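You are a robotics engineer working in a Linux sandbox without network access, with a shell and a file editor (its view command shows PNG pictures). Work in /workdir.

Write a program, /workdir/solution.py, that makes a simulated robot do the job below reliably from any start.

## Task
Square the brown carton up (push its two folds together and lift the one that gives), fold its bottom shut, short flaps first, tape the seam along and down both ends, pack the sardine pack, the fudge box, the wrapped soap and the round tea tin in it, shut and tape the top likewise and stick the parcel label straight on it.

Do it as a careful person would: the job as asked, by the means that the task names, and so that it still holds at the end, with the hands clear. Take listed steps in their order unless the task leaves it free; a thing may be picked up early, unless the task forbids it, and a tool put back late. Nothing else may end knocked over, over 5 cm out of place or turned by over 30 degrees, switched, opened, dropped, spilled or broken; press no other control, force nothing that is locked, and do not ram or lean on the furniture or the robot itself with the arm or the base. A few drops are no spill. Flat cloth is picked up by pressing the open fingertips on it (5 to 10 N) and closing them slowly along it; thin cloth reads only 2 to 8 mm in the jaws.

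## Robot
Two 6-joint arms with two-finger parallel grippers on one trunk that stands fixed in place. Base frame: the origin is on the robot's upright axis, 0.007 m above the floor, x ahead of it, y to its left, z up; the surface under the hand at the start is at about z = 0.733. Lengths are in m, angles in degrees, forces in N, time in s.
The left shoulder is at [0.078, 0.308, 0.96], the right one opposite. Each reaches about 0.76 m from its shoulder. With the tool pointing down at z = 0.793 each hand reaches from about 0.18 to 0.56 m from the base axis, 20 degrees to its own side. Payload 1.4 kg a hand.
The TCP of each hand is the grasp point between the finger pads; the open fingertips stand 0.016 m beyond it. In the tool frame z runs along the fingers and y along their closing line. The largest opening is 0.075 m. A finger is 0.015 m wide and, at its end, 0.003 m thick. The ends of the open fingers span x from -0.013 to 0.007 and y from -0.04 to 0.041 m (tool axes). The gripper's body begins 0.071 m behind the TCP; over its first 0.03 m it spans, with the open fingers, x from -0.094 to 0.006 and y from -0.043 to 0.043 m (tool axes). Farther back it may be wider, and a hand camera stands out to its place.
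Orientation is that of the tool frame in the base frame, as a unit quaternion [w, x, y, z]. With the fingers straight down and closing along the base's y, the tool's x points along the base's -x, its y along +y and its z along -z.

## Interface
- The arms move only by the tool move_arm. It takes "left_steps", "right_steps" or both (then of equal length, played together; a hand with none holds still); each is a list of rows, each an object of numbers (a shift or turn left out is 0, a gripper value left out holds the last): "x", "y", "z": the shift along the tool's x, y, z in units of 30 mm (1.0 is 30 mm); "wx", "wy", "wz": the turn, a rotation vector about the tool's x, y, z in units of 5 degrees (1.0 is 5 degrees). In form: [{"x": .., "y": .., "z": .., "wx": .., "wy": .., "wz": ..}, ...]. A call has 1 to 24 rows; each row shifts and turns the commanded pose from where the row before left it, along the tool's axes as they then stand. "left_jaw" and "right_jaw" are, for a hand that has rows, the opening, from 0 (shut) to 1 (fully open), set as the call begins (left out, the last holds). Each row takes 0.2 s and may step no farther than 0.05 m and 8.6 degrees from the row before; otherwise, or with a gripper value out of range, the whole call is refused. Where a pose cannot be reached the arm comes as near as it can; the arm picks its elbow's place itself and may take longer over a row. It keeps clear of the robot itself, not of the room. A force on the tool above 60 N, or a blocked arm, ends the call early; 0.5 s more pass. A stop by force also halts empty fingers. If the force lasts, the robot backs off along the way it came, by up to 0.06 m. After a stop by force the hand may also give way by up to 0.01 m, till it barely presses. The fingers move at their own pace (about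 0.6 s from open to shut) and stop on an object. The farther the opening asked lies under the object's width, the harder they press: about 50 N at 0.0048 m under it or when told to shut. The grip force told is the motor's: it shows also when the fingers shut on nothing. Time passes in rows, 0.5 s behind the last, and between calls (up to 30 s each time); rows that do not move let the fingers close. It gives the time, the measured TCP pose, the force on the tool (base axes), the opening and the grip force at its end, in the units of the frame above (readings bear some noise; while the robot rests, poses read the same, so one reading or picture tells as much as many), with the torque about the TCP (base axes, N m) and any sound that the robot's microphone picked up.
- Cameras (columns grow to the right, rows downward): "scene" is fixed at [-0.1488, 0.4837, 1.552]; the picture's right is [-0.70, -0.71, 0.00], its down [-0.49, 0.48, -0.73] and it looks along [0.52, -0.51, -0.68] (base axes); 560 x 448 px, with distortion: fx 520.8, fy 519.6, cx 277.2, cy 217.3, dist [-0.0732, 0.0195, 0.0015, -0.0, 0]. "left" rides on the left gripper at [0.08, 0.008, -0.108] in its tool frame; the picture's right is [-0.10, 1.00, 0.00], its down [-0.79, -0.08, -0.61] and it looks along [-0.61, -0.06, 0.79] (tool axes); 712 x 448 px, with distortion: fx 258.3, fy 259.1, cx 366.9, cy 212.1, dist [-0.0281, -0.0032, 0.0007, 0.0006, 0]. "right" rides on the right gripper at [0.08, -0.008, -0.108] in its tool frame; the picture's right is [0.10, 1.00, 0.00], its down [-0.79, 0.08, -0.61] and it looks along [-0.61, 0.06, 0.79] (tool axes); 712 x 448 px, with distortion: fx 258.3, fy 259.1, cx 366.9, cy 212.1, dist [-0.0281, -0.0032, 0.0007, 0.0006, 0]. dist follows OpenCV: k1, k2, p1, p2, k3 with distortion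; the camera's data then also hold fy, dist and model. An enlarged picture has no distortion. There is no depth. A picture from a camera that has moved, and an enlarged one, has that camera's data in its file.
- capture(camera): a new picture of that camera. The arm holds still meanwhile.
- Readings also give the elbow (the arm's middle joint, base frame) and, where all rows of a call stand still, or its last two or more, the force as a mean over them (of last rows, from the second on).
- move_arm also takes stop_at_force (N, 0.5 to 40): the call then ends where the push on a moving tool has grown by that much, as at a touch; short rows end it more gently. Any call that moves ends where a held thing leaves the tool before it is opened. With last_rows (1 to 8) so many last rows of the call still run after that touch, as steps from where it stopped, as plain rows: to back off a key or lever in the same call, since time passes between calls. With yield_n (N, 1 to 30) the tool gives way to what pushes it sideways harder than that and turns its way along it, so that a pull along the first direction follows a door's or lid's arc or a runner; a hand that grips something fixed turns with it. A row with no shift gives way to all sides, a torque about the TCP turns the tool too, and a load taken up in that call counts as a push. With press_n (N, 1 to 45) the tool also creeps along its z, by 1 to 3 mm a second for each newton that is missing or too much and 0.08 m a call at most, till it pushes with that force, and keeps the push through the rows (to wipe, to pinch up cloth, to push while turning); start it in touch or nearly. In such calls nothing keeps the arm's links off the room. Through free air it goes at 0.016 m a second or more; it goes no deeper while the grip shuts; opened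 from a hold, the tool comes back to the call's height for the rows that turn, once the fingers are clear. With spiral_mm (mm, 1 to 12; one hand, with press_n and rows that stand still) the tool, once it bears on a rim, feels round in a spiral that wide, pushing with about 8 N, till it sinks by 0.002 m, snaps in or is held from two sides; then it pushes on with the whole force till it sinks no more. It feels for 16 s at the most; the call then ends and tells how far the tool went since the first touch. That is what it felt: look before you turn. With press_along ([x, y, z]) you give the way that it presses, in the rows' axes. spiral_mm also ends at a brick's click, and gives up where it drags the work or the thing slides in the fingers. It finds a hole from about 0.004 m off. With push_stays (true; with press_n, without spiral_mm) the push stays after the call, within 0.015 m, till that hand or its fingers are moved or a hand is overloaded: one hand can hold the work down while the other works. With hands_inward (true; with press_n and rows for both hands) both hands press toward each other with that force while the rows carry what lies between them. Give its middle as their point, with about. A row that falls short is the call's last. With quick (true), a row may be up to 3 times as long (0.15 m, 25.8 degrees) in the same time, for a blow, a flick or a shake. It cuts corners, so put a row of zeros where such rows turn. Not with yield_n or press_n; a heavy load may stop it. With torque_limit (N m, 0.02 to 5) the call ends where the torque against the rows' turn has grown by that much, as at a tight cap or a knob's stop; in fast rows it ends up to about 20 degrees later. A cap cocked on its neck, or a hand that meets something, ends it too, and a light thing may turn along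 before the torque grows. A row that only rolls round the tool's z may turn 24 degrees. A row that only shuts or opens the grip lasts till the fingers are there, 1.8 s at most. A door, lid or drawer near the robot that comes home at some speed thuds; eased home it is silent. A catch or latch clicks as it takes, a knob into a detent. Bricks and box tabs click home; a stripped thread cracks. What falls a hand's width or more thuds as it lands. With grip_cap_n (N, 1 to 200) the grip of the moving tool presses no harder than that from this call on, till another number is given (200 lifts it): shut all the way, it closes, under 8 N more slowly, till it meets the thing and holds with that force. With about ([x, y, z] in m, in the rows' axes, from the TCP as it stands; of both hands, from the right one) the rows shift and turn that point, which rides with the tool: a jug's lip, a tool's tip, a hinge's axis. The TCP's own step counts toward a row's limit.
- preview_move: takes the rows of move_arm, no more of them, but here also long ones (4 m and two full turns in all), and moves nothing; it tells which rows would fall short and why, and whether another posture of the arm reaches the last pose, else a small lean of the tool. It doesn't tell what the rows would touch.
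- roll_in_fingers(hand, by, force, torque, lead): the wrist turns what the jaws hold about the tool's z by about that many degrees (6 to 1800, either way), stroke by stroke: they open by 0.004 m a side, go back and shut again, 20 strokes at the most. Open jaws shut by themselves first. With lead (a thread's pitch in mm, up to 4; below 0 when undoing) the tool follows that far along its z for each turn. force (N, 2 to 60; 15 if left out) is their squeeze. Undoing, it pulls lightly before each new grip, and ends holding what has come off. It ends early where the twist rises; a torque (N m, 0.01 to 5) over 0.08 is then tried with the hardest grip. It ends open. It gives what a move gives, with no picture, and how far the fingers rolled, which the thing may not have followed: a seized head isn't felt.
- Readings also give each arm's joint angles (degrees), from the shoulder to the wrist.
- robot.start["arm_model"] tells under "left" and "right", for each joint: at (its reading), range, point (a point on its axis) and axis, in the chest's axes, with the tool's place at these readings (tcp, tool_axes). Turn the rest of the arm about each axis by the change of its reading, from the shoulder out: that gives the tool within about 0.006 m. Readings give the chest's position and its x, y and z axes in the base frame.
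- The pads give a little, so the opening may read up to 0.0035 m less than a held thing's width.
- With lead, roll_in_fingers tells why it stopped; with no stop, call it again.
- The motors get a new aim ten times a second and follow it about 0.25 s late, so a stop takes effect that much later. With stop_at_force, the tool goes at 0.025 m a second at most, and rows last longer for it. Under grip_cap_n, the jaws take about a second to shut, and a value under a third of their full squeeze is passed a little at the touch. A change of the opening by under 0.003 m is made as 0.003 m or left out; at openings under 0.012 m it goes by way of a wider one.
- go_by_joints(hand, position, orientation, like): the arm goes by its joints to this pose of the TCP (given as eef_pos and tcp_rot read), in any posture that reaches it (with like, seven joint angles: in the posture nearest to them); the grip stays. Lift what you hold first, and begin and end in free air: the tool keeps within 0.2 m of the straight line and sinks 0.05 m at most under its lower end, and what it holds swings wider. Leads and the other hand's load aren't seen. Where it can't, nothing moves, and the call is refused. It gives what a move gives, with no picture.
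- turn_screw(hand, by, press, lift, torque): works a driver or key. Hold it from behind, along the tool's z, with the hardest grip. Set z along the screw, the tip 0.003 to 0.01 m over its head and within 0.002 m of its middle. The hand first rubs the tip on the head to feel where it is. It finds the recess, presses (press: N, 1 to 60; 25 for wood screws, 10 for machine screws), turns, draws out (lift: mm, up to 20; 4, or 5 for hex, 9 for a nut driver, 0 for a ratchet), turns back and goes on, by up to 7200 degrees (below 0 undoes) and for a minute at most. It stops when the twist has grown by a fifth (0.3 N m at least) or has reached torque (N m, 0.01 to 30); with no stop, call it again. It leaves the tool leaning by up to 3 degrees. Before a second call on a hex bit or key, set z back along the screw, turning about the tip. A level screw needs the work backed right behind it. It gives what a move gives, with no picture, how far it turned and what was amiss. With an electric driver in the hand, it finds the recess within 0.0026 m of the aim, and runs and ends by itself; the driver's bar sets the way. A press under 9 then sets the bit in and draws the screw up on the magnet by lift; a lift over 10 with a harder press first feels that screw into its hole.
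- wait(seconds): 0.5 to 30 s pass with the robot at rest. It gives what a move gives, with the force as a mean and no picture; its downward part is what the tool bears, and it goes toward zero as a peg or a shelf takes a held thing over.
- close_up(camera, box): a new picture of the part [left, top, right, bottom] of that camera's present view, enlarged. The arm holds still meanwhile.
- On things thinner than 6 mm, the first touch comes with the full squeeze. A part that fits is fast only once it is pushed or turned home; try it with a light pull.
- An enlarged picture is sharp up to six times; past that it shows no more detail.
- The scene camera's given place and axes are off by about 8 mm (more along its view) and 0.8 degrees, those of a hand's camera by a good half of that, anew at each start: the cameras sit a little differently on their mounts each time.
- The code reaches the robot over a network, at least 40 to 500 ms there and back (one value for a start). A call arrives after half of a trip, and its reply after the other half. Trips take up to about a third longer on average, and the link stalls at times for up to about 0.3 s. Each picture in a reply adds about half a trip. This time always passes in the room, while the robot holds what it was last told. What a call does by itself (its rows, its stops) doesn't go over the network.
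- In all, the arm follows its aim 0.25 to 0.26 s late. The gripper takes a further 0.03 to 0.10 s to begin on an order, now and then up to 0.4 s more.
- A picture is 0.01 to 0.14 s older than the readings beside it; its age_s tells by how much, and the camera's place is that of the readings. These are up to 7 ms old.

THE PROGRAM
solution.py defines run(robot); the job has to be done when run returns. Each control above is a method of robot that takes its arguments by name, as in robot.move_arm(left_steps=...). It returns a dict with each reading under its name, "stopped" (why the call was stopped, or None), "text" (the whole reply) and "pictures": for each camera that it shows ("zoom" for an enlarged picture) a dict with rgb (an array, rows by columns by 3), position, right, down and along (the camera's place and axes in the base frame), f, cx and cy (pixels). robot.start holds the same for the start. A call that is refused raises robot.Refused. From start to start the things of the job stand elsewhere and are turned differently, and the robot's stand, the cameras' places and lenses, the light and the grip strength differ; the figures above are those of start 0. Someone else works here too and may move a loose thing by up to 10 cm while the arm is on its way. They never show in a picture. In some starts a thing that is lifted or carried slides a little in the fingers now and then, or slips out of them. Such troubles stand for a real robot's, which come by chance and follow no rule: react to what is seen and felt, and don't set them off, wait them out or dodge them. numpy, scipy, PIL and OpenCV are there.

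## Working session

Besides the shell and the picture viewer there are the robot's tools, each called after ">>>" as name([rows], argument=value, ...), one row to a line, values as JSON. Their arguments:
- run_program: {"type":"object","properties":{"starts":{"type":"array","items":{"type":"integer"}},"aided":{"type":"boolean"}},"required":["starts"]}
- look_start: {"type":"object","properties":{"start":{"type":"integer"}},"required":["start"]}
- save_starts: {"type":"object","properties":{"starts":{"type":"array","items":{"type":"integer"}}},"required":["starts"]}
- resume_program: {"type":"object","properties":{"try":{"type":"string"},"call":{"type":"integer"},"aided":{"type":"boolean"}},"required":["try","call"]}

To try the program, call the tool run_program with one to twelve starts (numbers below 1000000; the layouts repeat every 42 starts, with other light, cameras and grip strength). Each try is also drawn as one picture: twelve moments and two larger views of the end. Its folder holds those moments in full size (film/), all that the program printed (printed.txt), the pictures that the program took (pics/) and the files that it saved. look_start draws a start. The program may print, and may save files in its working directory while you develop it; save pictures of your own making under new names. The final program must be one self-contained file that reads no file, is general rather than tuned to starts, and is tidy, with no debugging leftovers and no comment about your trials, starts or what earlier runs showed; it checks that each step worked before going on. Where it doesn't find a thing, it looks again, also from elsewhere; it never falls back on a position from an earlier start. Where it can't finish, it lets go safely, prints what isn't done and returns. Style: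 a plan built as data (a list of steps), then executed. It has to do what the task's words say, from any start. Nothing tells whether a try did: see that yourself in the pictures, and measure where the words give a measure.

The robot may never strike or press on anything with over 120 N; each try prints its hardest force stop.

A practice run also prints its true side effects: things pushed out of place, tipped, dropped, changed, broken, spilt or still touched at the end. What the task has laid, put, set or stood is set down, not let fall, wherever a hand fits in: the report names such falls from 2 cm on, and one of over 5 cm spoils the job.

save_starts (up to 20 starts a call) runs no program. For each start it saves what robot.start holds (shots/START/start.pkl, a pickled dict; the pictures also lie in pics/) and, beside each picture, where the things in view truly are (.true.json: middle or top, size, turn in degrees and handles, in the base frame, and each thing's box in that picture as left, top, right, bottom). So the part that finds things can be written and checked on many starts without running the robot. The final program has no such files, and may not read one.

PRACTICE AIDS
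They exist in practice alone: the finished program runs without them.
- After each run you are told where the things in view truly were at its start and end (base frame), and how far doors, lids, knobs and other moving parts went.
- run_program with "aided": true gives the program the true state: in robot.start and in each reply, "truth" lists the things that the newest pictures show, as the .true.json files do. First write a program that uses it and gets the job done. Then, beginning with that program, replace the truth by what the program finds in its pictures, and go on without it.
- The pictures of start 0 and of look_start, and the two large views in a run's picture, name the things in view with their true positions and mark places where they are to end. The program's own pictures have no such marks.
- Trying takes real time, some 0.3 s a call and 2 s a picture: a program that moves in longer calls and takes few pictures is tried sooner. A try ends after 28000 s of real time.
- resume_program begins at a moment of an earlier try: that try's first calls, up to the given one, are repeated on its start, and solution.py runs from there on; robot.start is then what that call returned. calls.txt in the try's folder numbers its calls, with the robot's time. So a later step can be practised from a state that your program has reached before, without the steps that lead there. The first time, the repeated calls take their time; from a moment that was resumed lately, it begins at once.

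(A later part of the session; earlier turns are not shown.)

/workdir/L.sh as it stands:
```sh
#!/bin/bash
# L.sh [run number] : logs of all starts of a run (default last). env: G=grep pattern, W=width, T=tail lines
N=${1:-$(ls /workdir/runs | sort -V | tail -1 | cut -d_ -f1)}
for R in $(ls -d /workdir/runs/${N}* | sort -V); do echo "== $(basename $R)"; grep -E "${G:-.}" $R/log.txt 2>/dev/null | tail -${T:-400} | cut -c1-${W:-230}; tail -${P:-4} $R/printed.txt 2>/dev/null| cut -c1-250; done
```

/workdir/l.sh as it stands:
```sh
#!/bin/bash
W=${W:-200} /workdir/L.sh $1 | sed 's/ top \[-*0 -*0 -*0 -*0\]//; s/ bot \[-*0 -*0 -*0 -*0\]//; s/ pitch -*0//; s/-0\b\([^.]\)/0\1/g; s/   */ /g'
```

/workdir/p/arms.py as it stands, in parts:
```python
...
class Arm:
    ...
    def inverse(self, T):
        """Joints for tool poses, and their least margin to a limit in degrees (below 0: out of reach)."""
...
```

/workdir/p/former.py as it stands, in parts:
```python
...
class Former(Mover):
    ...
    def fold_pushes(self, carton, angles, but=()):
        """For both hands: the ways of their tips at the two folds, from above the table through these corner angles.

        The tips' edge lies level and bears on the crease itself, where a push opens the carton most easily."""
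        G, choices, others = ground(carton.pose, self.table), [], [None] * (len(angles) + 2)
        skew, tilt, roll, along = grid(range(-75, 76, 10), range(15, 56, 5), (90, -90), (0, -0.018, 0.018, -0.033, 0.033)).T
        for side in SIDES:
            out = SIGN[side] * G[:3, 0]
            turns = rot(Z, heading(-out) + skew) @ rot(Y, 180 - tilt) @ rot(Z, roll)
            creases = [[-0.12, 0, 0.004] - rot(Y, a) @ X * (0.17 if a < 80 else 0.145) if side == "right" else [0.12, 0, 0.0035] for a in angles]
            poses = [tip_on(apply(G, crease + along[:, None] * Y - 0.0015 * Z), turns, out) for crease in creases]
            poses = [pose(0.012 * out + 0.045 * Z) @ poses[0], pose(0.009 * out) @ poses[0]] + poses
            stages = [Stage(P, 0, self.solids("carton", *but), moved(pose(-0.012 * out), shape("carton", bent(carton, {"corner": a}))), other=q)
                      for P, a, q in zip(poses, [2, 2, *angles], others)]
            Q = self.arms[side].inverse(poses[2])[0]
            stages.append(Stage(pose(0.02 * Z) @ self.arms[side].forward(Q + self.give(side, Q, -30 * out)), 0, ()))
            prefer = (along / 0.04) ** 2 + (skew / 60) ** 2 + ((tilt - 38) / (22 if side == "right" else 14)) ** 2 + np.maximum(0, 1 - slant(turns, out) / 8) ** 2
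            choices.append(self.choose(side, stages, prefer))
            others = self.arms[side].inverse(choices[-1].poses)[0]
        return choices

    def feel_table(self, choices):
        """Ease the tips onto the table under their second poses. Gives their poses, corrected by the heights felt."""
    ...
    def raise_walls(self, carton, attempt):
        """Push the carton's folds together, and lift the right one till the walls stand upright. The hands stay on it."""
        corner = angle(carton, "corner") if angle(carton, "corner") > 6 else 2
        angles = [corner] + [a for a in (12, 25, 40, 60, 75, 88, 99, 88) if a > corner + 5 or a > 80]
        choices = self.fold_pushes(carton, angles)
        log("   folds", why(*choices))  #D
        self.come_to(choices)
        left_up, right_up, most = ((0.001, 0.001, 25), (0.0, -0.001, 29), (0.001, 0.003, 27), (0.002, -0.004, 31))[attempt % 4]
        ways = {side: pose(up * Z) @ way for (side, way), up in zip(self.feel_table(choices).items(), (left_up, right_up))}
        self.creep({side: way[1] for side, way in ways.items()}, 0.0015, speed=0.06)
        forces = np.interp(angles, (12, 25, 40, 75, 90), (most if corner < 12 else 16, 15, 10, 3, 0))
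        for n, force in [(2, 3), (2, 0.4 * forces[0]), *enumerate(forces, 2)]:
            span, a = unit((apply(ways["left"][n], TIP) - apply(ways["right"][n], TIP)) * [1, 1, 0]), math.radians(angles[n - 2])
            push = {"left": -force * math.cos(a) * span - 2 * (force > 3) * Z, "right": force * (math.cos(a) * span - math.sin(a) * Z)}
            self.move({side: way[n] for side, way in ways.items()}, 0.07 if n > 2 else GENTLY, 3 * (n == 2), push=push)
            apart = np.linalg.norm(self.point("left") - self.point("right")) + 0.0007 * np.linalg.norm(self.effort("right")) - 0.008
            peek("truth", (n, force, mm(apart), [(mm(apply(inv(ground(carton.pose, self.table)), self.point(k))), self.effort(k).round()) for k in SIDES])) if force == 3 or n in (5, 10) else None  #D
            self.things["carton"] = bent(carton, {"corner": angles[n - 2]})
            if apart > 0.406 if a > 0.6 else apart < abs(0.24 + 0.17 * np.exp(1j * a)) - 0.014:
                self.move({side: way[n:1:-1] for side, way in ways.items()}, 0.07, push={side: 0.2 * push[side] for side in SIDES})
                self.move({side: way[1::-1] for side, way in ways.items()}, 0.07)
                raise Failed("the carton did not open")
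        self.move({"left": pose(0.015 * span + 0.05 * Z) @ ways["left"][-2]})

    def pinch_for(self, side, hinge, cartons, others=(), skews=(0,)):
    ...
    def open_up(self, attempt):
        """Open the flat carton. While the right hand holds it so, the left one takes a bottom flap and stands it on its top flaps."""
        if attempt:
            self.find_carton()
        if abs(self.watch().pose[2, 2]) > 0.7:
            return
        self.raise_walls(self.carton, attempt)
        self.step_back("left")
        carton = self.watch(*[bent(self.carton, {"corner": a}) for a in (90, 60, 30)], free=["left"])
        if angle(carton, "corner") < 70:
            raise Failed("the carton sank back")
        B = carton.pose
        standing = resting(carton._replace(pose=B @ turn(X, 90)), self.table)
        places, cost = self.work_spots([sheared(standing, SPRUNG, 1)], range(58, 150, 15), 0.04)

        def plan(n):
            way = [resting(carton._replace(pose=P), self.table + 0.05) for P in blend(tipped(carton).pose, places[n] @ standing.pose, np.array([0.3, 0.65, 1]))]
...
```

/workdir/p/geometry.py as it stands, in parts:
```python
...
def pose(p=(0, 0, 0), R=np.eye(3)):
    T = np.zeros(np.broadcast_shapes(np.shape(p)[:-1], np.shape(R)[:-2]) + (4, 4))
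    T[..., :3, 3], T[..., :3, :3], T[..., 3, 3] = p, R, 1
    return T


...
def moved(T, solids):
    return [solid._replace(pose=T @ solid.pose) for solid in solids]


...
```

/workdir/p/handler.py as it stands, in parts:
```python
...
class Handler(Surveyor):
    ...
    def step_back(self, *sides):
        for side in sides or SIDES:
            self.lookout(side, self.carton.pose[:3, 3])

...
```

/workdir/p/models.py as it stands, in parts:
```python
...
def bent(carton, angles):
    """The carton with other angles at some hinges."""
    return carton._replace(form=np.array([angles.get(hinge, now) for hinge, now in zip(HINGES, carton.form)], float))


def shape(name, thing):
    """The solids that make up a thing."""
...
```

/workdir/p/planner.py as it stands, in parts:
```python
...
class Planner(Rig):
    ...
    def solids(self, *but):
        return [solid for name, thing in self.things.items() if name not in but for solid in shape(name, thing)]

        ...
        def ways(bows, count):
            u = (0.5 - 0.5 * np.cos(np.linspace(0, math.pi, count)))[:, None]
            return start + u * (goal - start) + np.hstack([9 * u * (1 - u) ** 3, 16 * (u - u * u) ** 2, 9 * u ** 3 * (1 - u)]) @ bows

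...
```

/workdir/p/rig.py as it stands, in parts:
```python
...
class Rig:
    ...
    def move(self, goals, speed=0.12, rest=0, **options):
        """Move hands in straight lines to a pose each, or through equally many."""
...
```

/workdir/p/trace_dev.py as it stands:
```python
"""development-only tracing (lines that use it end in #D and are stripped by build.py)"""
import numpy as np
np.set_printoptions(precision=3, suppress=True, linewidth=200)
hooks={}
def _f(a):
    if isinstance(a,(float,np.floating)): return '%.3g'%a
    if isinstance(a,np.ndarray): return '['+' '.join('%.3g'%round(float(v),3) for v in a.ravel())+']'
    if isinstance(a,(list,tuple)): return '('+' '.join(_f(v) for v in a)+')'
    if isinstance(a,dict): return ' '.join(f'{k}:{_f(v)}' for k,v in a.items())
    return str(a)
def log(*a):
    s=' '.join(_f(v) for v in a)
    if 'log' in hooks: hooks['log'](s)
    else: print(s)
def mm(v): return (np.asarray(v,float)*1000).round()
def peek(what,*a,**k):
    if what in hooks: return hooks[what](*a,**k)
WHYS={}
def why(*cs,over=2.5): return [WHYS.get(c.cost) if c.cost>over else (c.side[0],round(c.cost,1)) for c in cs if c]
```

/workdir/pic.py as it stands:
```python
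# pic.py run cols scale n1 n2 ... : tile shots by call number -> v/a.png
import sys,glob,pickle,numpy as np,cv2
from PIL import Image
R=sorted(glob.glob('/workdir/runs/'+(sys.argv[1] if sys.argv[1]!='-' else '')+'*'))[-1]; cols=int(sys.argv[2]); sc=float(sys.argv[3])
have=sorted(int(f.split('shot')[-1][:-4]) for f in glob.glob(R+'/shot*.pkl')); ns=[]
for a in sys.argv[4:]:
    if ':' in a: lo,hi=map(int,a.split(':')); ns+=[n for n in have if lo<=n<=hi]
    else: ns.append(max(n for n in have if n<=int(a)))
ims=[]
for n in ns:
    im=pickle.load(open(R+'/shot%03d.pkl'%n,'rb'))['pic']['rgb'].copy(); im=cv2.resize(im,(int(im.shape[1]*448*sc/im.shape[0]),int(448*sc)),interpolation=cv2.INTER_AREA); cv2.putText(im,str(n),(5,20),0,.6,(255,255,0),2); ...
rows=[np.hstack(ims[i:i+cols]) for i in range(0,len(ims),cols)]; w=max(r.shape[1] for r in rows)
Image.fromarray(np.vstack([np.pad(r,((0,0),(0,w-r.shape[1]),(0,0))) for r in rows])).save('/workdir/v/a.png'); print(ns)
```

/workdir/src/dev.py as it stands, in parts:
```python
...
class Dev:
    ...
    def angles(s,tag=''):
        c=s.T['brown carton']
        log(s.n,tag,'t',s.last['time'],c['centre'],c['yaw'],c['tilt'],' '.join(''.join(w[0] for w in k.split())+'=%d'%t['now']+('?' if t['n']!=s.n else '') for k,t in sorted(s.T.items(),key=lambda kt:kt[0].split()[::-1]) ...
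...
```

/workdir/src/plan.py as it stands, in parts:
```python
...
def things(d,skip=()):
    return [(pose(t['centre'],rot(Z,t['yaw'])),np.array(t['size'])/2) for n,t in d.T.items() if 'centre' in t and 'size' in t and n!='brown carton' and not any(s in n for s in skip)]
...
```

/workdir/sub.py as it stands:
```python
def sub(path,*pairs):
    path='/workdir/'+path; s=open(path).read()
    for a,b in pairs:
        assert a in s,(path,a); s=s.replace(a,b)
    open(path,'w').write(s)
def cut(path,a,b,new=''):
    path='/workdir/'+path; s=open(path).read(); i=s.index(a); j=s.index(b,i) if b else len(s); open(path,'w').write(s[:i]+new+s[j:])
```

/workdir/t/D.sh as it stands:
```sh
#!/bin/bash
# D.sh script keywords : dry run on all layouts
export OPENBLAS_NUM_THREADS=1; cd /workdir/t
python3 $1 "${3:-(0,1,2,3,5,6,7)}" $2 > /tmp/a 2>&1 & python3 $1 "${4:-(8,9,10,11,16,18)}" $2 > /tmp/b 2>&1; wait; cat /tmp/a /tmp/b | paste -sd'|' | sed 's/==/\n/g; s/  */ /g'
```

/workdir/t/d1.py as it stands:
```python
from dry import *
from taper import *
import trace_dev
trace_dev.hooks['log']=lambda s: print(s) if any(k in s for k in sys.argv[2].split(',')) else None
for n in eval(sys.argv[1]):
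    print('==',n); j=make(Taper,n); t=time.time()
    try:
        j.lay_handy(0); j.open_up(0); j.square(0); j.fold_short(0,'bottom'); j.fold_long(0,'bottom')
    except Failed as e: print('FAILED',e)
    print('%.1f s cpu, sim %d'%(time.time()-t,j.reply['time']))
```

```bash
cd /workdir && python3 - <<'E'
from sub import *
sub('p/former.py',
('''            stages = [Stage(P, 0, self.solids("carton", *but), moved(pose(-0.012 * out), shape("carton", bent(carton, {"corner": a}))), other=q)
                      for P, a, q in zip(poses, [2, 2, *angles], others)]
''','''            stages = [Stage(P, 0, self.solids("carton", *but), moved(pose(-0.012 * out), shape("carton", bent(carton, {"corner": a}))), other=q)
                      for P, a, q in zip(poses, np.minimum([angles[0], angles[0], *angles], 84 if side == "left" else 180), others)]
'''),
('''            others = self.arms[side].inverse(choices[-1].poses)[0]
        return choices

    def feel''','''            others = [q if a < 80 else None for q, a in zip(self.arms[side].inverse(choices[-1].poses)[0], [0, 0, *angles])]
        return choices

    def feel'''),
('''till the walls stand upright. The hands stay on it."""''','''till the walls stand upright. The right hand stays on it."""'''),
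('''angles = [corner] + [a for a in (12, 25, 40, 60, 75, 88, 99, 88) if a > corner + 5 or a > 80]
        choices = self.fold_pushes(carton, angles)''','''angles = [corner] + [a for a in (12, 25, 40, 60, 75) if a > corner + 5]
        choices = self.fold_pushes(carton, angles + [88, 101, 90])'''),
('''if force == 3 or n in (5, 10) else None''','''if force == 3 or n == 5 else None'''),
('''        self.move({"left": pose(0.015 * span + 0.05 * Z) @ ways["left"][-2]})
''','''        self.move({"left": pose(0.02 * span + 0.05 * Z) @ ways["left"][2]})
        self.things["carton"] = bent(carton, {"corner": 85})
        self.step_back("left")
        self.move({"right": ways["right"][-4:-1]}, 0.07)
'''),
('''        self.raise_walls(self.carton, attempt)
        self.step_back("left")
''','''        self.raise_walls(self.carton, attempt)
'''))
E
t/D.sh d1.py route,folds
```

```text
 0| folds ((l 0.7) (r 0.6))|5.3 s cpu, sim 238|
 1| folds ((l 1.5) (r 0.8))|5.7 s cpu, sim 268|
 2| folds ((l 0) (r 1.8))|5.4 s cpu, sim 250|
 3| folds ((l 0.1) (r 0.3))|10.2 s cpu, sim 355|
 5| folds ((l 2.3) (r 0.6))|7.7 s cpu, sim 286|
 6| folds ((l 0.9) (r 0.6))|4.6 s cpu, sim 222|
 7| folds ((l 0.7) (r 1.2))|9.6 s cpu, sim 316|
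 8| folds ((l 0.4) (r 1.6))|7.6 s cpu, sim 251|
 9| folds ((l 1) (r 0.1))|6.7 s cpu, sim 199|
 10| folds ((l 1.9) (r 1.6))|7.9 s cpu, sim 251|
 11| folds ((l 0.7) (r 1.8))|5.5 s cpu, sim 193|
 16| folds ((l 1.2) (r 0.3))|6.5 s cpu, sim 226|
 18| folds ((l 2.3) (r 0.9))|8.5 s cpu, sim 266
```

>>> run_program(starts=[11,3,7,10], aided=true)

```text
start 11: the program ran to its end; ended at 261 s after 125 calls; force stops 0; side effects: none; picture: runs/060_start11/film.png
truly, at the start (base frame, m): sardine pack middle [0.382, 0.255, 0.746], turned -39.0 degrees; brown carton inside top [0.455, -0.103, 0.82], turned -84.0 degrees; fudge box middle [0.406, 0.13, 0.75], turned -41.0 degrees; wrapped soap middle [0.509, 0.232, 0.745], turned 94.0 degrees; round tea tin middle [0.312, 0.078, 0.751], turned 33.0 degrees; parcel label middle [0.598, 0.173, 0.807], turned -84.0 degrees; brown carton left bottom flap middle [0.406, -0.072, 0.741], turned to 0.0 degrees (shut 90.0, open 0.0); brown carton front bottom flap middle [0.406, -0.108, 0.734], turned to 0.0 degrees (shut 90.0, open 0.0); brown carton left wall middle [0.496, -0.063, 0.741], turned to 2.0 degrees (shut 90.0, open 0.0); brown carton back bottom flap middle [0.423, -0.277, 0.744], turned to 0.0 degrees (shut 90.0, open 0.0); brown carton right bottom flap middle [0.43, -0.311, 0.737], turned to -0.0 degrees (shut 90.0, open 0.0); brown carton back wall middle [0.516, -0.267, 0.744], turned to 178.0 degrees (shut 90.0, open 0.0); brown carton left top flap middle [0.585, -0.054, 0.741], turned to 0.0 degrees (shut 90.0, open 0.0); brown carton front top flap middle [0.592, -0.089, 0.734], turned to 0.0 degrees (shut 90.0, open 0.0); brown carton right wall middle [0.519, -0.303, 0.737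], turned to 2.0 degrees (shut 90.0, open 0.0); label feeder middle [0.624, 0.175, 0.769], turned -84.0 degrees
truly, at the end (base frame, m): brown carton middle [0.439, 0.045, 0.764], turned -84.0 degrees; sardine pack middle [0.382, 0.255, 0.746], turned -39.0 degrees; brown carton inside top [0.397, 0.018, 0.848], turned -84.0 degrees; fudge box middle [0.406, 0.13, 0.75], turned -41.0 degrees; wrapped soap middle [0.509, 0.232, 0.745], turned 94.0 degrees; round tea tin middle [0.312, 0.078, 0.751], turned 33.0 degrees; parcel label middle [0.598, 0.173, 0.807], turned -84.0 degrees; brown carton left wall middle [0.436, 0.075, 0.798], turned to 14.6 degrees (shut 90.0, open 0.0); brown carton left top flap middle [0.525, 0.085, 0.797], turned to 0.5 degrees (shut 90.0, open 0.0); brown carton right wall middle [0.46, -0.156, 0.734], turned to 14.6 degrees (shut 90.0, open 0.0); brown carton left bottom flap middle [0.346, 0.066, 0.798], turned to -0.7 degrees (shut 90.0, open 0.0); brown carton back wall middle [0.457, -0.125, 0.768], turned to 165.4 degrees (shut 90.0, open 0.0); brown carton right bottom flap middle [0.371, -0.165, 0.734], turned to 0.4 degrees (shut 90.0, open 0.0); brown carton front top flap middle [0.532, 0.054, 0.764], turned to 0.3 degrees (shut 90.0, open 0.0); brown carton right top flap middle [0.549, -0.147, 0.734], turned to 0.8 degrees (shut 90.0, open 0.0); brown carton back bottom flap middle [0.363, -0.135, 0.768], turned to 0.4 degrees (shut 90.0, open 0.0)
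truly, parts that move: brown carton left bottom flap turns from 90 (shut) to 0 (open) degrees: 0 at the start, -0.7 to 0 on the way, -0.7 at the end; brown carton front bottom flap turns from 90 (shut) to 0 (open) degrees: 0 at the start, 0 to 1.2 on the way, 1.2 at the end; brown carton left wall turns from 90 (shut) to 0 (open) degrees: 2 at the start, 2 to 67.7 on the way, 14.6 at the end; brown carton back bottom flap turns from 90 (shut) to 0 (open) degrees: 0 at the start, 0 to 0.4 on the way, 0.4 at the end; brown carton right bottom flap turns from 90 (shut) to 0 (open) degrees: -0 at the start, -0 to 0.4 on the way, 0.4 at the end; brown carton back wall turns from 90 (shut) to 0 (open) degrees: 178 at the start, 112.3 to 178 on the way, 165.4 at the end; brown carton left top flap turns from 90 (shut) to 0 (open) degrees: 0 at the start, 0 to 0.9 on the way, 0.5 at the end; brown carton front top flap turns from 90 (shut) to 0 (open) degrees: 0 at the start, -0.1 to 0.3 on the way, 0.3 at the end

start 3: the program ran to its end; ended at 358 s after 222 calls; force stops 0; side effects: gift fudge broken; picture: runs/060_start3/film.png
truly, at the start (base frame, m): brown carton middle [0.308, -0.283, 0.743], turned -82.0 degrees; sardine pack middle [0.36, 0.131, 0.754], turned 136.0 degrees; brown carton inside top [0.264, -0.289, 0.83], turned -82.0 degrees; fudge box middle [0.373, -0.08, 0.759], turned -121.0 degrees; wrapped soap middle [0.287, -0.016, 0.755], turned 72.0 degrees; round tea tin middle [0.508, 0.089, 0.76], turned -80.0 degrees; parcel label middle [0.537, -0.078, 0.816], turned -112.0 degrees; brown carton left bottom flap middle [0.214, -0.26, 0.75], turned to 0.0 degrees (shut 90.0, open 0.0); brown carton front bottom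 flap middle [0.215, -0.295, 0.743], turned to 0.0 degrees (shut 90.0, open 0.0); brown carton left wall middle [0.303, -0.248, 0.75], turned to 2.0 degrees (shut 90.0, open 0.0); brown carton back bottom flap middle [0.238, -0.464, 0.753], turned to 0.0 degrees (shut 90.0, open 0.0); brown carton left top flap middle [0.392, -0.236, 0.75], turned to 0.0 degrees (shut 90.0, open 0.0); brown carton back wall middle [0.331, -0.451, 0.753], turned to 178.0 degrees (shut 90.0, open 0.0); brown carton front top flap middle [0.401, -0.27, 0.743], turned to 0.0 degrees (shut 90.0, open 0.0); brown carton right bottom flap middle [0.247, -0.498, 0.746], turned to -0.0 degrees (shut 90.0, open 0.0); brown carton right wall middle [0.336, -0.486, 0.746], turned to 2.0 degrees (shut 90.0, open 0.0)
truly, at the end (base frame, m): brown carton middle [0.312, -0.202, 0.878], turned -17.0 degrees; sardine pack middle [0.36, 0.131, 0.754], turned 136.0 degrees; brown carton inside top [0.338, -0.12, 0.922], turned -17.0 degrees; fudge box middle [0.348, 0.049, 0.759], turned -44.0 degrees; wrapped soap middle [0.277, -0.002, 0.755], turned 135.0 degrees; parcel label middle [0.537, -0.078, 0.816], turned -112.0 degrees; brown carton left bottom flap middle [0.278, -0.135, 0.968], turned to 1.4 degrees (shut 90.0, open 0.0); brown carton front bottom flap middle [0.312, -0.203, 0.971], turned to -0.7 degrees (shut 90.0, open 0.0); brown carton left wall middle [0.277, -0.134, 0.878], turned to 36.9 degrees (shut 90.0, open 0.0); brown carton back bottom flap middle [0.473, -0.142, 0.971], turned to -0.3 degrees (shut 90.0, open 0.0); brown carton right bottom flap middle [0.507, -0.209, 0.968], turned to 1.1 degrees (shut 90.0, open 0.0); brown carton back wall middle [0.473, -0.142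, 0.878], turned to 143.1 degrees (shut 90.0, open 0.0); brown carton right wall middle [0.508, -0.21, 0.878], turned to 36.9 degrees (shut 90.0, open 0.0); brown carton left top flap middle [0.278, -0.135, 0.788], turned to 0.7 degrees (shut 90.0, open 0.0); brown carton front top flap middle [0.312, -0.202, 0.784], turned to -0.2 degrees (shut 90.0, open 0.0); brown carton right top flap middle [0.507, -0.21, 0.788], turned to 0.0 degrees (shut 90.0, open 0.0)
truly, parts that move: brown carton left bottom flap turns from 90 (shut) to 0 (open) degrees: 0 at the start, 0 to 3.1 on the way, 1.4 at the end; brown carton front bottom flap turns from 90 (shut) to 0 (open) degrees: 0 at the start, -2.1 to 0 on the way, -0.7 at the end; brown carton left wall turns from 90 (shut) to 0 (open) degrees: 2 at the start, 2 to 126.2 on the way, 36.9 at the end; brown carton back bottom flap turns from 90 (shut) to 0 (open) degrees: 0 at the start, -9.5 to 9.3 on the way, -0.3 at the end; brown carton left top flap turns from 90 (shut) to 0 (open) degrees: 0 at the start, 0 to 2.8 on the way, 0.7 at the end; brown carton back wall turns from 90 (shut) to 0 (open) degrees: 178 at the start, 53.8 to 178 on the way, 143.1 at the end; brown carton front top flap turns from 90 (shut) to 0 (open) degrees: 0 at the start, -4.2 to 1.2 on the way, -0.2 at the end; brown carton right bottom flap turns from 90 (shut) to 0 (open) degrees: -0 at the start, -2.3 to 8.1 on the way, 1.1 at the end

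start 7: the program ran to its end; ended at 315 s after 186 calls; force stops 0; side effects: gift carton is still touched; gift carton right is still touched; gift carton back is still touched; picture: runs/060_start7/film.png
truly, at the start (base frame, m): brown carton middle [0.462, -0.329, 0.738], turned -98.0 degrees; sardine pack middle [0.411, 0.12, 0.75], turned 166.0 degrees; brown carton inside top [0.418, -0.323, 0.825], turned -98.0 degrees; fudge box middle [0.409, -0.11, 0.754], turned 57.0 degrees; wrapped soap middle [0.446, 0.002, 0.75], turned -86.0 degrees; round tea tin middle [0.287, -0.148, 0.756], turned -127.0 degrees; parcel label middle [0.557, -0.031, 0.812], turned -104.0 degrees; brown carton left bottom flap middle [0.378, -0.282, 0.745], turned to 0.0 degrees (shut 90.0, open 0.0); brown carton front bottom flap middle [0.369, -0.316, 0.738], turned to 0.0 degrees (shut 90.0, open 0.0); brown carton left wall middle [0.467, -0.294, 0.745], turned to 2.0 degrees (shut 90.0, open 0.0); brown carton back bottom flap middle [0.345, -0.484, 0.748], turned to 0.0 degrees (shut 90.0, open 0.0); brown carton right bottom flap middle [0.344, -0.519, 0.741], turned to -0.0 degrees (shut 90.0, open 0.0); brown carton left top flap middle [0.556, -0.307, 0.745], turned to 0.0 degrees (shut 90.0, open 0.0); brown carton back wall middle [0.438, -0.497, 0.748], turned to 178.0 degrees (shut 90.0, open 0.0); brown carton front top flap middle [0.555, -0.343, 0.738], turned to 0.0 degrees (shut 90.0, open 0.0); brown carton back top flap middle [0.531, -0.511, 0.748], turned to 0.0 degrees (shut 90.0, open 0.0)
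truly, at the end (base frame, m): brown carton middle [0.444, -0.22, 0.738], turned -88.0 degrees; sardine pack middle [0.411, 0.12, 0.75], turned 166.0 degrees; brown carton inside top [0.399, -0.222, 0.825], turned -88.0 degrees; fudge box middle [0.322, 0.022, 0.754], turned 45.0 degrees; wrapped soap middle [0.443, 0.029, 0.75], turned -44.0 degrees; round tea tin middle [0.277, -0.298, 0.756], turned -157.0 degrees; parcel label middle [0.557, -0.031, 0.812], turned -104.0 degrees; brown carton right wall middle [0.45, -0.425, 0.741], turned to 2.0 degrees (shut 90.0, open 0.0); brown carton left wall middle [0.443, -0.185, 0.745], turned to 2.0 degrees (shut 90.0, open 0.0); brown carton left bottom flap middle [0.353, -0.188, 0.745], turned to 0.0 degrees (shut 90.0, open 0.0); brown carton right bottom flap middle [0.36, -0.428, 0.741], turned to -0.0 degrees (shut 90.0, open 0.0); brown carton back wall middle [0.449, -0.39, 0.748], turned to 178.0 degrees (shut 90.0, open 0.0); brown carton front bottom flap middle [0.35, -0.223, 0.738], turned to 0.0 degrees (shut 90.0, open 0.0); brown carton back bottom flap middle [0.355, -0.393, 0.748], turned to 0.0 degrees (shut 90.0, open 0.0); brown carton right top flap middle [0.54, -0.422, 0.741], turned to -0.0 degrees (shut 90.0, open 0.0); brown carton left top flap middle [0.533, -0.182, 0.745], turned to 0.0 degrees (shut 90.0, open 0.0)
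truly, parts that move: brown carton left bottom flap turns from 90 (shut) to 0 (open) degrees: 0 at the start, 0 to 0 on the way, 0 at the end; brown carton front bottom flap turns from 90 (shut) to 0 (open) degrees: 0 at the start, 0 to 0 on the way, 0 at the end; brown carton left wall turns from 90 (shut) to 0 (open) degrees: 2 at the start, 2 to 2 on the way, 2 at the end; brown carton back bottom flap turns from 90 (shut) to 0 (open) degrees: 0 at the start, 0 to 0 on the way, 0 at the end; brown carton right bottom flap turns from 90 (shut) to 0 (open) degrees: -0 at the start, -0 to -0 on the way, -0 at the end; brown carton left top flap turns from 90 (shut) to 0 (open) degrees: 0 at the start, 0 to 0 on the way, 0 at the end; brown carton back wall turns from 90 (shut) to 0 (open) degrees: 178 at the start, 178 to 178 on the way, 178 at the end; brown carton front top flap turns from 90 (shut) to 0 (open) degrees: 0 at the start, 0 to 0 on the way, 0 at the end

start 10: the program ran to its end; ended at 372 s after 175 calls; force stops 0; side effects: none; picture: runs/060_start10/film.png
truly, at the start (base frame, m): brown carton middle [0.467, -0.163, 0.742], turned -55.0 degrees; sardine pack middle [0.395, 0.126, 0.755], turned 79.0 degrees; brown carton inside top [0.43, -0.188, 0.829], turned -55.0 degrees; fudge box middle [0.271, 0.103, 0.758], turned 62.0 degrees; wrapped soap middle [0.321, 0.257, 0.755], turned 180.0 degrees; round tea tin middle [0.405, 0.012, 0.761], turned 96.0 degrees; parcel label middle [0.517, 0.122, 0.816], turned -54.0 degrees; brown carton left bottom flap middle [0.373, -0.186, 0.749], turned to 0.0 degrees (shut 90.0, open 0.0); brown carton front bottom flap middle [0.39, -0.217, 0.742], turned to 0.0 degrees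 (shut 90.0, open 0.0); brown carton left wall middle [0.447, -0.134, 0.749], turned to 2.0 degrees (shut 90.0, open 0.0); brown carton left top flap middle [0.52, -0.082, 0.749], turned to 0.0 degrees (shut 90.0, open 0.0); brown carton front top flap middle [0.544, -0.109, 0.742], turned to 0.0 degrees (shut 90.0, open 0.0); brown carton back bottom flap middle [0.488, -0.356, 0.752], turned to 0.0 degrees (shut 90.0, open 0.0); brown carton back wall middle [0.565, -0.302, 0.752], turned to 178.0 degrees (shut 90.0, open 0.0); brown carton right bottom flap middle [0.511, -0.382, 0.745], turned to -0.0 degrees (shut 90.0, open 0.0); brown carton back top flap middle [0.641, -0.248, 0.752], turned to 0.0 degrees (shut 90.0, open 0.0)
truly, at the end (base frame, m): brown carton middle [0.412, -0.031, 0.785], turned -86.0 degrees; sardine pack middle [0.395, 0.126, 0.755], turned 79.0 degrees; brown carton inside top [0.368, -0.063, 0.865], turned -86.0 degrees; fudge box middle [0.271, 0.103, 0.758], turned 62.0 degrees; wrapped soap middle [0.321, 0.257, 0.755], turned 180.0 degrees; round tea tin middle [0.274, 0.016, 0.761], turned 80.0 degrees; parcel label middle [0.517, 0.122, 0.816], turned -54.0 degrees; brown carton left bottom flap middle [0.32, -0.01, 0.828], turned to 0.2 degrees (shut 90.0, open 0.0); brown carton left wall middle [0.41, -0.004, 0.83], turned to 20.2 degrees (shut 90.0, open 0.0); brown carton back bottom flap middle [0.33, -0.208, 0.787], turned to -0.5 degrees (shut 90.0, open 0.0); brown carton front bottom flap middle [0.319, -0.037, 0.783], turned to 0.8 degrees (shut 90.0, open 0.0); brown carton left top flap middle [0.5, 0.002, 0.831], turned to 0.1 degrees (shut 90.0, open 0.0); brown carton back wall middle [0.423, -0.202, 0.788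], turned to 159.8 degrees (shut 90.0, open 0.0); brown carton right bottom flap middle [0.336, -0.234, 0.742], turned to 1.0 degrees (shut 90.0, open 0.0); brown carton right wall middle [0.426, -0.229, 0.743], turned to 20.2 degrees (shut 90.0, open 0.0); brown carton front top flap middle [0.506, -0.025, 0.787], turned to 0.8 degrees (shut 90.0, open 0.0)
truly, parts that move: brown carton left bottom flap turns from 90 (shut) to 0 (open) degrees: 0 at the start, 0 to 0.3 on the way, 0.2 at the end; brown carton front bottom flap turns from 90 (shut) to 0 (open) degrees: 0 at the start, 0 to 0.8 on the way, 0.8 at the end; brown carton left wall turns from 90 (shut) to 0 (open) degrees: 2 at the start, 2 to 71.3 on the way, 20.2 at the end; brown carton left top flap turns from 90 (shut) to 0 (open) degrees: 0 at the start, 0 to 0.1 on the way, 0.1 at the end; brown carton front top flap turns from 90 (shut) to 0 (open) degrees: 0 at the start, 0 to 0.8 on the way, 0.8 at the end; brown carton back bottom flap turns from 90 (shut) to 0 (open) degrees: 0 at the start, -0.5 to 0 on the way, -0.5 at the end; brown carton back wall turns from 90 (shut) to 0 (open) degrees: 178 at the start, 108.7 to 178 on the way, 159.8 at the end; brown carton right bottom flap turns from 90 (shut) to 0 (open) degrees: -0 at the start, -0 to 1 on the way, 1 at the end
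```

```bash
cd /workdir && G='STEP|FAIL|call|route' ./l.sh
```

```text
== 060_start3
46 STEP 1 calibrate | sim 79 wall 91 cpu 25
113 STEP 2 lay_handy | sim 200 wall 170 cpu 31
166 STEP 3 open_up | sim 281 wall 260 cpu 38
201 STEP 4 square | sim 333 wall 318 cpu 41
222 FAILED fold_short a flap does not give
== 060_start7
44 STEP 1 calibrate | sim 75 wall 89 cpu 25
147 STEP 2 lay_handy | sim 249 wall 200 cpu 30
163 FAILED open_up the carton did not open
186 call move_arm stopped in row 7 (left hand): the arm was blocked; the commanded pose is now the measured one ()
186 FAILED open_up stopped in row 7 (left hand): the arm was blocked; the commanded pose is now the measured one
== 060_start10
45 STEP 1 calibrate | sim 80 wall 91 cpu 25
109 STEP 2 lay_handy | sim 187 wall 161 cpu 31
143 FAILED open_up the carton sank back
175 FAILED open_up the right hand lacks reach or room
== 060_start11
46 STEP 1 calibrate | sim 82 wall 91 cpu 26
49 STEP 2 lay_handy | sim 82 wall 101 cpu 26
92 FAILED open_up the jaws missed the flap
125 FAILED open_up the carton did not open
```

```bash
cd /workdir && for s in 11 10; do ./l.sh 060_start$s | awk '$1>46' | grep -v "seen [^c]" | head -42; done
```

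```text
== 060_start11
49 seen carton 0.86/0.86 518 [501 -100 89] yaw 95 roll 90 c 2 top [0 -1 7 0] bot [-1 0 4 0] ERR [2 -2 2] -0.3 [0 0 -1 7 0 -1 0 4 0]
49 opening cost 1.63
49 STEP 2 lay_handy | sim 82 wall 101 cpu 26
52 seen carton 0.86/0.86 524 [501 -100 90] yaw 95 roll 90 c 1 top [-1 -1 7 0] bot [-1 0 4 -1] ERR [2 -1 2] -0.3 [-1 -1 -1 7 0 -1 0 4 -1]
52 folds ((l 0.6) (r 1.6))
58 table felt (([4 -3 4] [0 0 -2]) ([6 -1 2] [1 0 -4]))
62 (2 3 415 (([124 -3 2] [0 -3 0]) ([-296 20 7] [0 3 1]))) TRUE [501 -96 88] yaw 96 roll 90 c 2
67 (5 10 392 (([124 -2 2] [0 -8 -2]) ([-256 29 101] [0 8 -4]))) TRUE [499 -96 87] yaw 95 roll 90 c 39
69 (7 3 337 (([127 -1 1] [0 -2 -1]) ([-179 25 155] [0 2 0]))) TRUE [501 -91 95] yaw 95 roll 90 pitch -3 c 68
75 seen carton 0.29/0.32 266 [455 -131 91] yaw 94 roll 88 c 83 top [0 9 3 1] bot [2 -7 3 1] ERR [15 -148 -22] -2 [69 -1 9 2 1 2 -7 3 1]
79 seen carton 0.28/0.31 244 [454 -134 91] yaw 95 roll 88 pitch -1 c 75 top [-3 7 5 1] bot [5 -2 5 1] ERR [15 -150 -22] -1.3 [61 -4 7 5 1 5 -2 4 1]
83 seen carton 0.42/0.42 328 [454 -130 90] yaw 95 roll 87 c 104 top [0 123 96 2] bot [10 3 2 2] ERR [14 -146 -23] -1.3 [90 -1 123 96 2 10 2 1 0]
83 stand 3.41 ((left 2.79 margin 5 lack [0.2 0 0.1 0 0 0 0 0] q [-79 24 67 -77 32 68])) [441 -105] 118
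90 seen carton 0.53/0.56 245 [454 -130 91] yaw 95 roll 87 pitch -1 c 105 top [0 123 96 1] bot [43 5 2 8] ERR [14 -146 -22] -1.1 [91 -1 123 96 1 43 5 2 6]
92 FAILED open_up the jaws missed the flap
100 seen carton 0.48/0.48 441 [449 35 96] yaw 92 roll 86 c -2 top [0 -5 17 39] bot [43 0 6 1] ERR [9 19 -17] -4.1 [-16 -1 -5 17 39 43 -1 5 0]
105 seen carton 0.45/0.45 472 [446 38 98] yaw 93 roll 87 c -3 top [-3 -8 27 38] bot [43 -4 2 -3] ERR [7 22 -15] -2.8 [-17 -4 -8 27 38 43 -4 1 -4]
108 seen carton 0.49/0.49 467 [444 40 110] yaw 94 roll 89 pitch -1 c -11 top [120 -3 15 37] bot [0 -4 2 2] ERR [4 24 -3] -1.9 [-25 119 -4 14 37 0 -5 2 1]
113 seen carton 0.47/0.47 439 [445 39 102] yaw 94 roll 87 pitch -1 c -6 top [-3 -3 14 32] bot [26 -5 2 -8] ERR [5 23 -11] -2.5 [-20 -4 -3 13 32 27 -5 1 -10]
113 folds ((l 0.9) (r 0.1))
119 table felt (([6 -6 5] [1 0 -2]) ([2 1 1] [1 0 -4]))
123 (2 3 387 (([111 -6 0] [1 1 4]) ([-283 4 9] [1 0 1]))) TRUE [442 25 113] yaw 96 roll 91 pitch 13 c 15 top [0 0 1 0] bot [-1 0 0 1]
125 FAILED open_up the carton did not open
== 060_start10
55 put tea tin ((l 0)) [275 0 758]
60 landed [1 -3 1] [0 0 -2]
70 seen carton 0.87/0.87 474 [470 -163 88] yaw 125 roll 90 c 2 top [1 1 6 0] bot [0 0 1 -2] ERR [4 0 0] -0.3 [0 1 1 6 0 0 0 1 -2]
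70 opening cost 35.7
70 nudge [9.46] -5.72 right 0.886 [466 -116] 102
74 table felt (([5 -1 1] [1 0 -4]))
76 push 9 [-5 2 -4] [0 0 -1]
78 push 6 [-6 4 -1] [-1 1 1]
80 push 6 [-6 2 -1] [-1 0 1]
82 push 5 [-6 3 0] [-1 0 1]
84 push 5 [-6 2 0] [-1 0 1]
85 push 4 [-5 5 1] [0 1 1]
90 seen carton 0.82/0.82 451 [503 -116 90] yaw 98 roll 90 c 1 top [0 -2 8 0] bot [0 1 6 -1] ERR [2 -1 1] -0.2 [-1 0 -2 8 0 0 1 6 -1]
90 opening cost 3.36
90 nudge [3.16] -0.722 right 2.58 [457 -134] 91.7
96 table felt (([1 -1 -1] [0 0 -4]))
98 push 14 [-1 -1 -5] [1 0 -1]
99 push 10 [-5 -1 -1] [-1 0 1]
100 push 9 [-5 -2 -1] [-1 0 1]
101 push 9 [-4 -4 0] [-2 -1 1]
102 push 8 [-5 0 0] [-1 0 2]
103 push 8 [-4 -4 0] [-1 -1 1]
109 seen carton 0.79/0.79 448 [447 -131 90] yaw 91 roll 90 pitch -1 c 1 top [0 -1 7 -2] bot [0 1 6 1] ERR [3 -1 1] -0.7 [-1 0 -1 7 -2 0 1 6 1]
109 opening cost 1.32
109 STEP 2 lay_handy | sim 187 wall 161 cpu 31
112 seen carton 0.79/0.79 454 [447 -130 91] yaw 91 roll 90 pitch -1 c 1 top [0 0 7 -2] bot [0 1 6 1] ERR [3 -1 2] -0.7 [-1 0 -1 7 -3 0 1 6 1]
112 folds ((l 1.9) (r 0.4))
118 table felt (([7 -7 1] [1 -2 -6]) ([2 -1 2] [0 0 -3]))
122 (2 3 414 (([124 33 4] [1 -3 -1]) ([-295 2 9] [0 3 0]))) TRUE [443 -130 89] yaw 92 roll 90 c 2 top [0 1 0 0]
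127 (5 10 397 (([124 34 4] [1 -8 -3]) ([-262 7 100] [0 8 -3]))) TRUE [447 -128 89] yaw 94 roll 90 c 35 top [0 1 0 0]
129 (7 3 343 (([128 32 2] [0 -2 -2]) ([-180 -2 165] [0 2 -2]))) TRUE [440 -128 90] yaw 99 roll 90 c 71 top [0 1 0 0]
135 seen carton 0.30/0.31 325 [414 -165 90] yaw 3 roll 89 c 81 top [-12 -1 -2 -11] bot [-4 6 8 0] ERR [1 -105 -36] -90.7 [61 -12 -2 -3 -11 -5 7 7 -1]
139 seen carton 0.34/0.36 283 [423 -192 91] yaw 94 roll 89 pitch -1 c 106 top [2 -6 2 0] bot [1 -1 4 5] ERR [10 -131 -35] -0.3 [86 2 -7 2 -1 1 0 3 5]
143 seen carton 0.44/0.44 288 [412 -70 90] yaw 93 roll 89 c 18 top [3 0 7 -2] bot [-1 3 8 16] ERR [-1 -9 -36] -0.7 [-2 3 0 7 -3 -1 3 7 16]
143 FAILED open_up the carton sank back
151 seen carton 0.42/0.42 335 [410 101 89] yaw 93 roll 89 pitch 1 c 31 top [3 6 4 -2] bot [75 -1 -3 12] ERR [-3 162 -37] -0.9 [10 3 5 4 -3 75 0 -4 11]
157 seen carton 0.37/0.37 379 [419 -24 89] yaw 94 roll 89 c 1 top [48 -2 5 -2] bot [94 2 3 6] ERR [6 37 -37] -0.2 [-19 48 -3 5 -3 94 2 2 5]
162 seen carton 0.42/0.42 461 [412 -177 92] yaw -180 roll 90 pitch -2 c 96 top [3 -3 4 1] bot [2 0 3 -2] ERR [-1 -116 -35] 86.3 [76 3 -4 4 0 2 1 2 -3]
165 seen carton 0.46/0.46 468 [409 -174 93] yaw -178 roll 90 pitch -2 c 95 top [7 -2 2 9] bot [0 8 6 -8] ERR [-4 -113 -34] 87.8 [75 7 -2 2 8 -1 9 5 -8]
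170 seen carton 0.41/0.41 454 [411 -187 99] yaw -178 roll 90 pitch -2 c 97 top [83 -7 2 59] bot [0 17 -2 4] ERR [-2 -126 -27] 87.7 [77 82 -8 2 59 0 17 -3 3]
175 seen carton 0.45/0.45 561 [406 -80 94] yaw -177 roll 89 c 97 top [2 48 75 3] bot [-1 116 -2 4] ERR [-6 -19 -32] 88.8 [76 2 47 75 2 -1 116 -3 4]
```

```bash
cd /workdir && ./l.sh 060_start7 | awk '$1>44' | grep -v "push "; ./l.sh 060_start3 | awk '$1>113'
```

```text
== 060_start7
49 seen fudge box 0.72/0.87 138 [410 -109 17] 57 ERR [1 1 0] -0.3 [-0.02]
54 put fudge box ((r 0)) [325 25 753]
59 landed [2 -1 -1] [1 0 -4]
64 seen fudge box 0.63/0.86 63 [324 27 18] 45 ERR [2 5 0] 0.2 [-0.02]
66 pick wrapped soap ((l 2.5))
72 seen wrapped soap 0.85/0.85 138 [447 0 12] 94 ERR [1 -2 -1] 0.2 [-0.04]
78 put wrapped soap ((l 0.4)) [450 25 750]
83 landed [8 -4 6] [1 0 -2]
88 seen wrapped soap 0.83/0.83 128 [446 29 11] 135 ERR [3 0 -3] -0.6 [-0.03]
90 pick tea tin ((r 0))
95 seen tea tin 0.55/0.68 81 [287 -148 20] 102 ERR [0 0 0] 0 [-0.08]
100 put tea tin ((r 0)) [275 -300 755]
106 landed [1 -4 0] [1 -1 -4]
111 seen tea tin 0.63/0.68 79 [279 -299 20] 73 ERR [2 -1 0] 0 [-0.07]
116 seen carton 0.83/0.83 435 [463 -333 89] yaw 82 roll 90 c 2 top [-1 -1 9 1] bot [0 -1 3 -1] ERR [1 -4 0] -0.4 [0 -1 -1 9 1 0 -1 3 -1]
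116 opening cost 6.35
116 nudge [9.18] -6.8 right 0.66 [460 -273] 81.4
120 table felt (([3 0 -2] [1 0 -5]))
132 seen carton 0.81/0.81 399 [464 -274 89] yaw 80 roll 90 c 1 top [-1 -2 10 0] bot [-5 -1 5 1] ERR [1 -3 0] -0.6 [-1 -1 -2 10 0 -5 -1 5 1]
132 opening cost 2.63
132 nudge [1.28] 0.374 right 0.0799 [461 -253] 86.4
136 table felt (([5 -2 -1] [1 0 -5]))
147 seen carton 0.81/0.81 395 [451 -252 90] yaw 88 roll 90 c 0 top [-1 -3 8 -1] bot [-1 -3 6 0] ERR [1 -2 1] -0.4 [-2 -1 -3 8 -1 -1 -3 6 0]
147 opening cost 1.37
147 STEP 2 lay_handy | sim 249 wall 200 cpu 30
150 seen carton 0.81/0.81 380 [450 -252 90] yaw 89 roll 90 c 0 top [-1 -2 8 -2] bot [-1 -3 8 -1] ERR [1 -1 1] -0.3 [-2 -1 -2 8 -2 -1 -3 8 -1]
150 folds ((l 1.2) (r 1.4))
157 table felt (([4 -5 3] [1 -1 -4]) ([4 1 0] [1 0 -4]))
161 (2 3 382 (([107 25 15] [-1 1 2]) ([-280 -12 13] [0 0 2]))) TRUE [451 -232 89] yaw 88 roll 90 c 2
163 FAILED open_up the carton did not open
171 seen carton 0.83/0.83 459 [449 -228 89] yaw 88 roll 90 pitch 1 c 3 top [1 0 8 1] bot [-1 -2 5 2] ERR [-1 -4 0] -0.2 [1 1 0 8 1 -1 -2 5 2]
174 seen carton 0.81/0.81 450 [449 -227 89] yaw 88 roll 89 pitch 1 c 3 top [0 -1 11 0] bot [-1 -3 5 3] ERR [-1 -3 0] -0.3 [1 0 -1 11 0 -1 -3 5 3]
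174 folds ((l 1.1) (r 0.8))
180 table felt (([2 -2 3] [2 -3 -6]) ([5 2 0] [3 2 -8]))
184 (2 3 418 (([129 33 1] [2 -8 -5]) ([-291 2 11] [2 4 -4]))) TRUE [444 -218 89] yaw 92 roll 90 c 2
186 call move_arm stopped in row 7 (left hand): the arm was blocked; the commanded pose is now the measured one ()
186 FAILED open_up stopped in row 7 (left hand): the arm was blocked; the commanded pose is now the measured one
== 060_start3
116 seen carton 0.80/0.80 423 [342 -223 91] yaw 82 roll 90 c 1 top [0 -2 15 0] bot [1 -1 3 1] ERR [-1 -1 3] -0.5 [-1 0 -2 15 0 1 -1 3 1]
116 folds ((l 0.1) (r 0.6))
121 table felt (([2 -5 2] [0 -1 -4]) ([2 0 1] [0 0 -3]))
125 (2 3 413 (([121 4 1] [0 -2 0]) ([-298 3 10] [1 3 0]))) TRUE [343 -222 88] yaw 82 roll 90 c 2
130 (5 10 393 (([120 4 1] [-1 -7 -1]) ([-260 4 107] [1 8 -4]))) TRUE [343 -222 88] yaw 82 roll 90 c 38
132 (7 3 337 (([124 1 2] [0 -1 -1]) ([-177 0 167] [1 2 -3]))) TRUE [344 -223 89] yaw 82 roll 90 c 74
138 seen carton 0.77/0.77 275 [342 -226 88] yaw 82 roll 90 c 95 top [-1 -1 -1 1] bot [1 0 2 -1] ERR [-2 -3 0] -0.2 [0 -1 -1 -1 0 1 -1 2 -1]
138 stand 2.05 ((l 1.3)) [361 -145] 118
145 seen carton 0.83/0.83 220 [343 -226 89] yaw 82 roll 91 pitch -1 c 95 top [-1 0 0 1] bot [4 0 0 -1] ERR [-1 -3 1] -0.6 [0 -2 0 0 0 4 0 0 -1]
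152 ([398 -193 138] 82 ((3 [12 10 -23]))) TRUE [374 -189 161] yaw 79 roll 123 pitch -2 c 74 top [3 0 0 1] bot [0 9 0 0]
154 ([397 -152 220] 65 ((3 [-2 3 -19]))) TRUE [396 -153 231] yaw 92 roll 135 pitch -5 c 64 top [2 0 0 1] bot [0 1 0 0]
156 ([381 -147 218] 60 ((3 [1 1 -4]))) TRUE [377 -150 219] yaw 105 roll 157 pitch -4 c 61 top [2 0 0 1] bot [0 -1 0 0]
158 ([361 -145 186] 55 ((3 [3 1 0]))) TRUE [355 -154 187] yaw 117 roll 179 pitch 1 c 59 top [2 0 0 1] bot [0 -2 0 0]
160 ([361 -145 136] 55 ((3 [-3 2 -3]))) TRUE [361 -144 137] yaw 118 roll 180 c 54 top [2 0 0 1]
166 seen carton 0.80/0.80 517 [362 -144 135] yaw 118 roll 180 c 54 top [1 -1 -1 1] bot [-1 -1 -1 1] ERR [1 -1 -1] -0.6 [0 0 -1 -1 0 -1 -1 -1 1]
166 STEP 3 open_up | sim 281 wall 260 cpu 38
169 seen carton 0.81/0.81 514 [363 -144 134] yaw 118 roll 180 c 54 top [2 0 -1 0] bot [-1 -1 -2 1] ERR [1 0 -2] -0.7 [0 0 0 -1 -1 -1 -1 -1 1]
169 true (back right) ((l 0.8) (r 0.4)) [390 -215] 116
175 seen carton 0.85/0.85 274 [364 -145 136] yaw 118 roll -180 c 55 top [2 0 0 0] bot [-3 -1 -2 -1] ERR [3 -2 0] -1 [1 0 0 0 -1 -3 0 -2 -1]
181 ([363 -144 151] 54.4 ((3 [-4 1 -4]) (2 [-9 -1 -6]))) TRUE [367 -142 154] yaw 119 roll 179 c 54 top [1 0 0 1] bot [0 -1 -2 0]
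183 ([390 -215 151] 90 ((3 [-5 5 -1]) (2 [-6 2 -3]))) TRUE [392 -217 152] yaw 116 roll 180 c 89 top [1 0 0 1] bot [0 0 -2 0]
185 ([428 -253 151] 127 ((3 [-7 3 0]) (3 [-9 -2 -2]))) TRUE [432 -252 152] yaw 117 roll 179 c 126 top [1 0 0 1] bot [0 -1 -2 0]
188 ([390 -215 151] 90 ((3 [-1 1 -1]) (3 [-6 -4 -4]))) TRUE [393 -214 153] yaw 117 roll 179 c 90 top [1 0 0 1] bot [0 0 -1 0]
190 ([390 -215 134] 90 ((3 [0 2 -1]) (2 [-3 0 -3]))) TRUE [389 -214 137] yaw 116 roll 180 c 90 top [1 0 0 1] bot [0 0 -1 0]
193 seen carton 0.86/0.86 154 [390 -215 134] yaw 115 roll -180 c 90 top [2 0 0 1] bot [0 0 -2 1] ERR [1 -1 -3] -0.6 [0 1 0 0 0 0 0 -1 1]
201 seen carton 0.83/0.83 493 [390 -216 134] yaw 115 roll 180 c 90 top [2 0 0 1] bot [-1 0 -2 1] ERR [0 -1 -2] -0.6 [0 0 0 0 0 -1 0 0 1]
201 STEP 4 square | sim 333 wall 318 cpu 41
204 seen carton 0.83/0.83 494 [390 -216 134] yaw 115 roll 180 c 90 top [2 0 0 1] bot [-1 0 -2 1] ERR [0 -1 -2] -0.6 [0 0 0 0 0 -1 0 0 1]
204 short ((left 3.78 margin 12 lack [0 0 0 0 0 0 0 0.3 0.5 0.6 0.9] q [-48 13 -7 47 -18 2]) (r 1.9))
210 seen carton 0.84/0.84 372 [391 -217 135] yaw 116 roll 180 c 90 top [2 0 0 1] bot [-2 -1 -2 0] ERR [1 -2 -1] -0.4 [0 0 0 0 0 -2 -1 -1 0]
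215 ((37 37) (([-7 7 -2] [0 -1 -2]) ([16 -12 10] [-1 1 0]))) TRUE [344 -123 136] yaw 135 roll 180 c 29 top [1 0 0 1] bot [2 -2 4 -1]
218 ((76 76) (([6 -5 6] [1 -2 -4]) ([-6 -1 -8] [0 1 -8]))) TRUE [361 -104 136] yaw 144 roll -180 c 12 top [1 0 0 -1] bot [2 -2 2 -1]
221 ((114 114) (([4 -4 -19] [1 -2 -9]) ([-23 -2 -29] [2 -1 -16]))) TRUE [370 -90 136] yaw 149 roll 180 c 3 top [1 0 0 -4] bot [1 -2 2 -2]
222 FAILED fold_short a flap does not give
```

```bash
cd /workdir && python3 pic.py 060_start3 3 0.8 208:221
```

```text
[208, 209, 210, 215, 218, 221]
```

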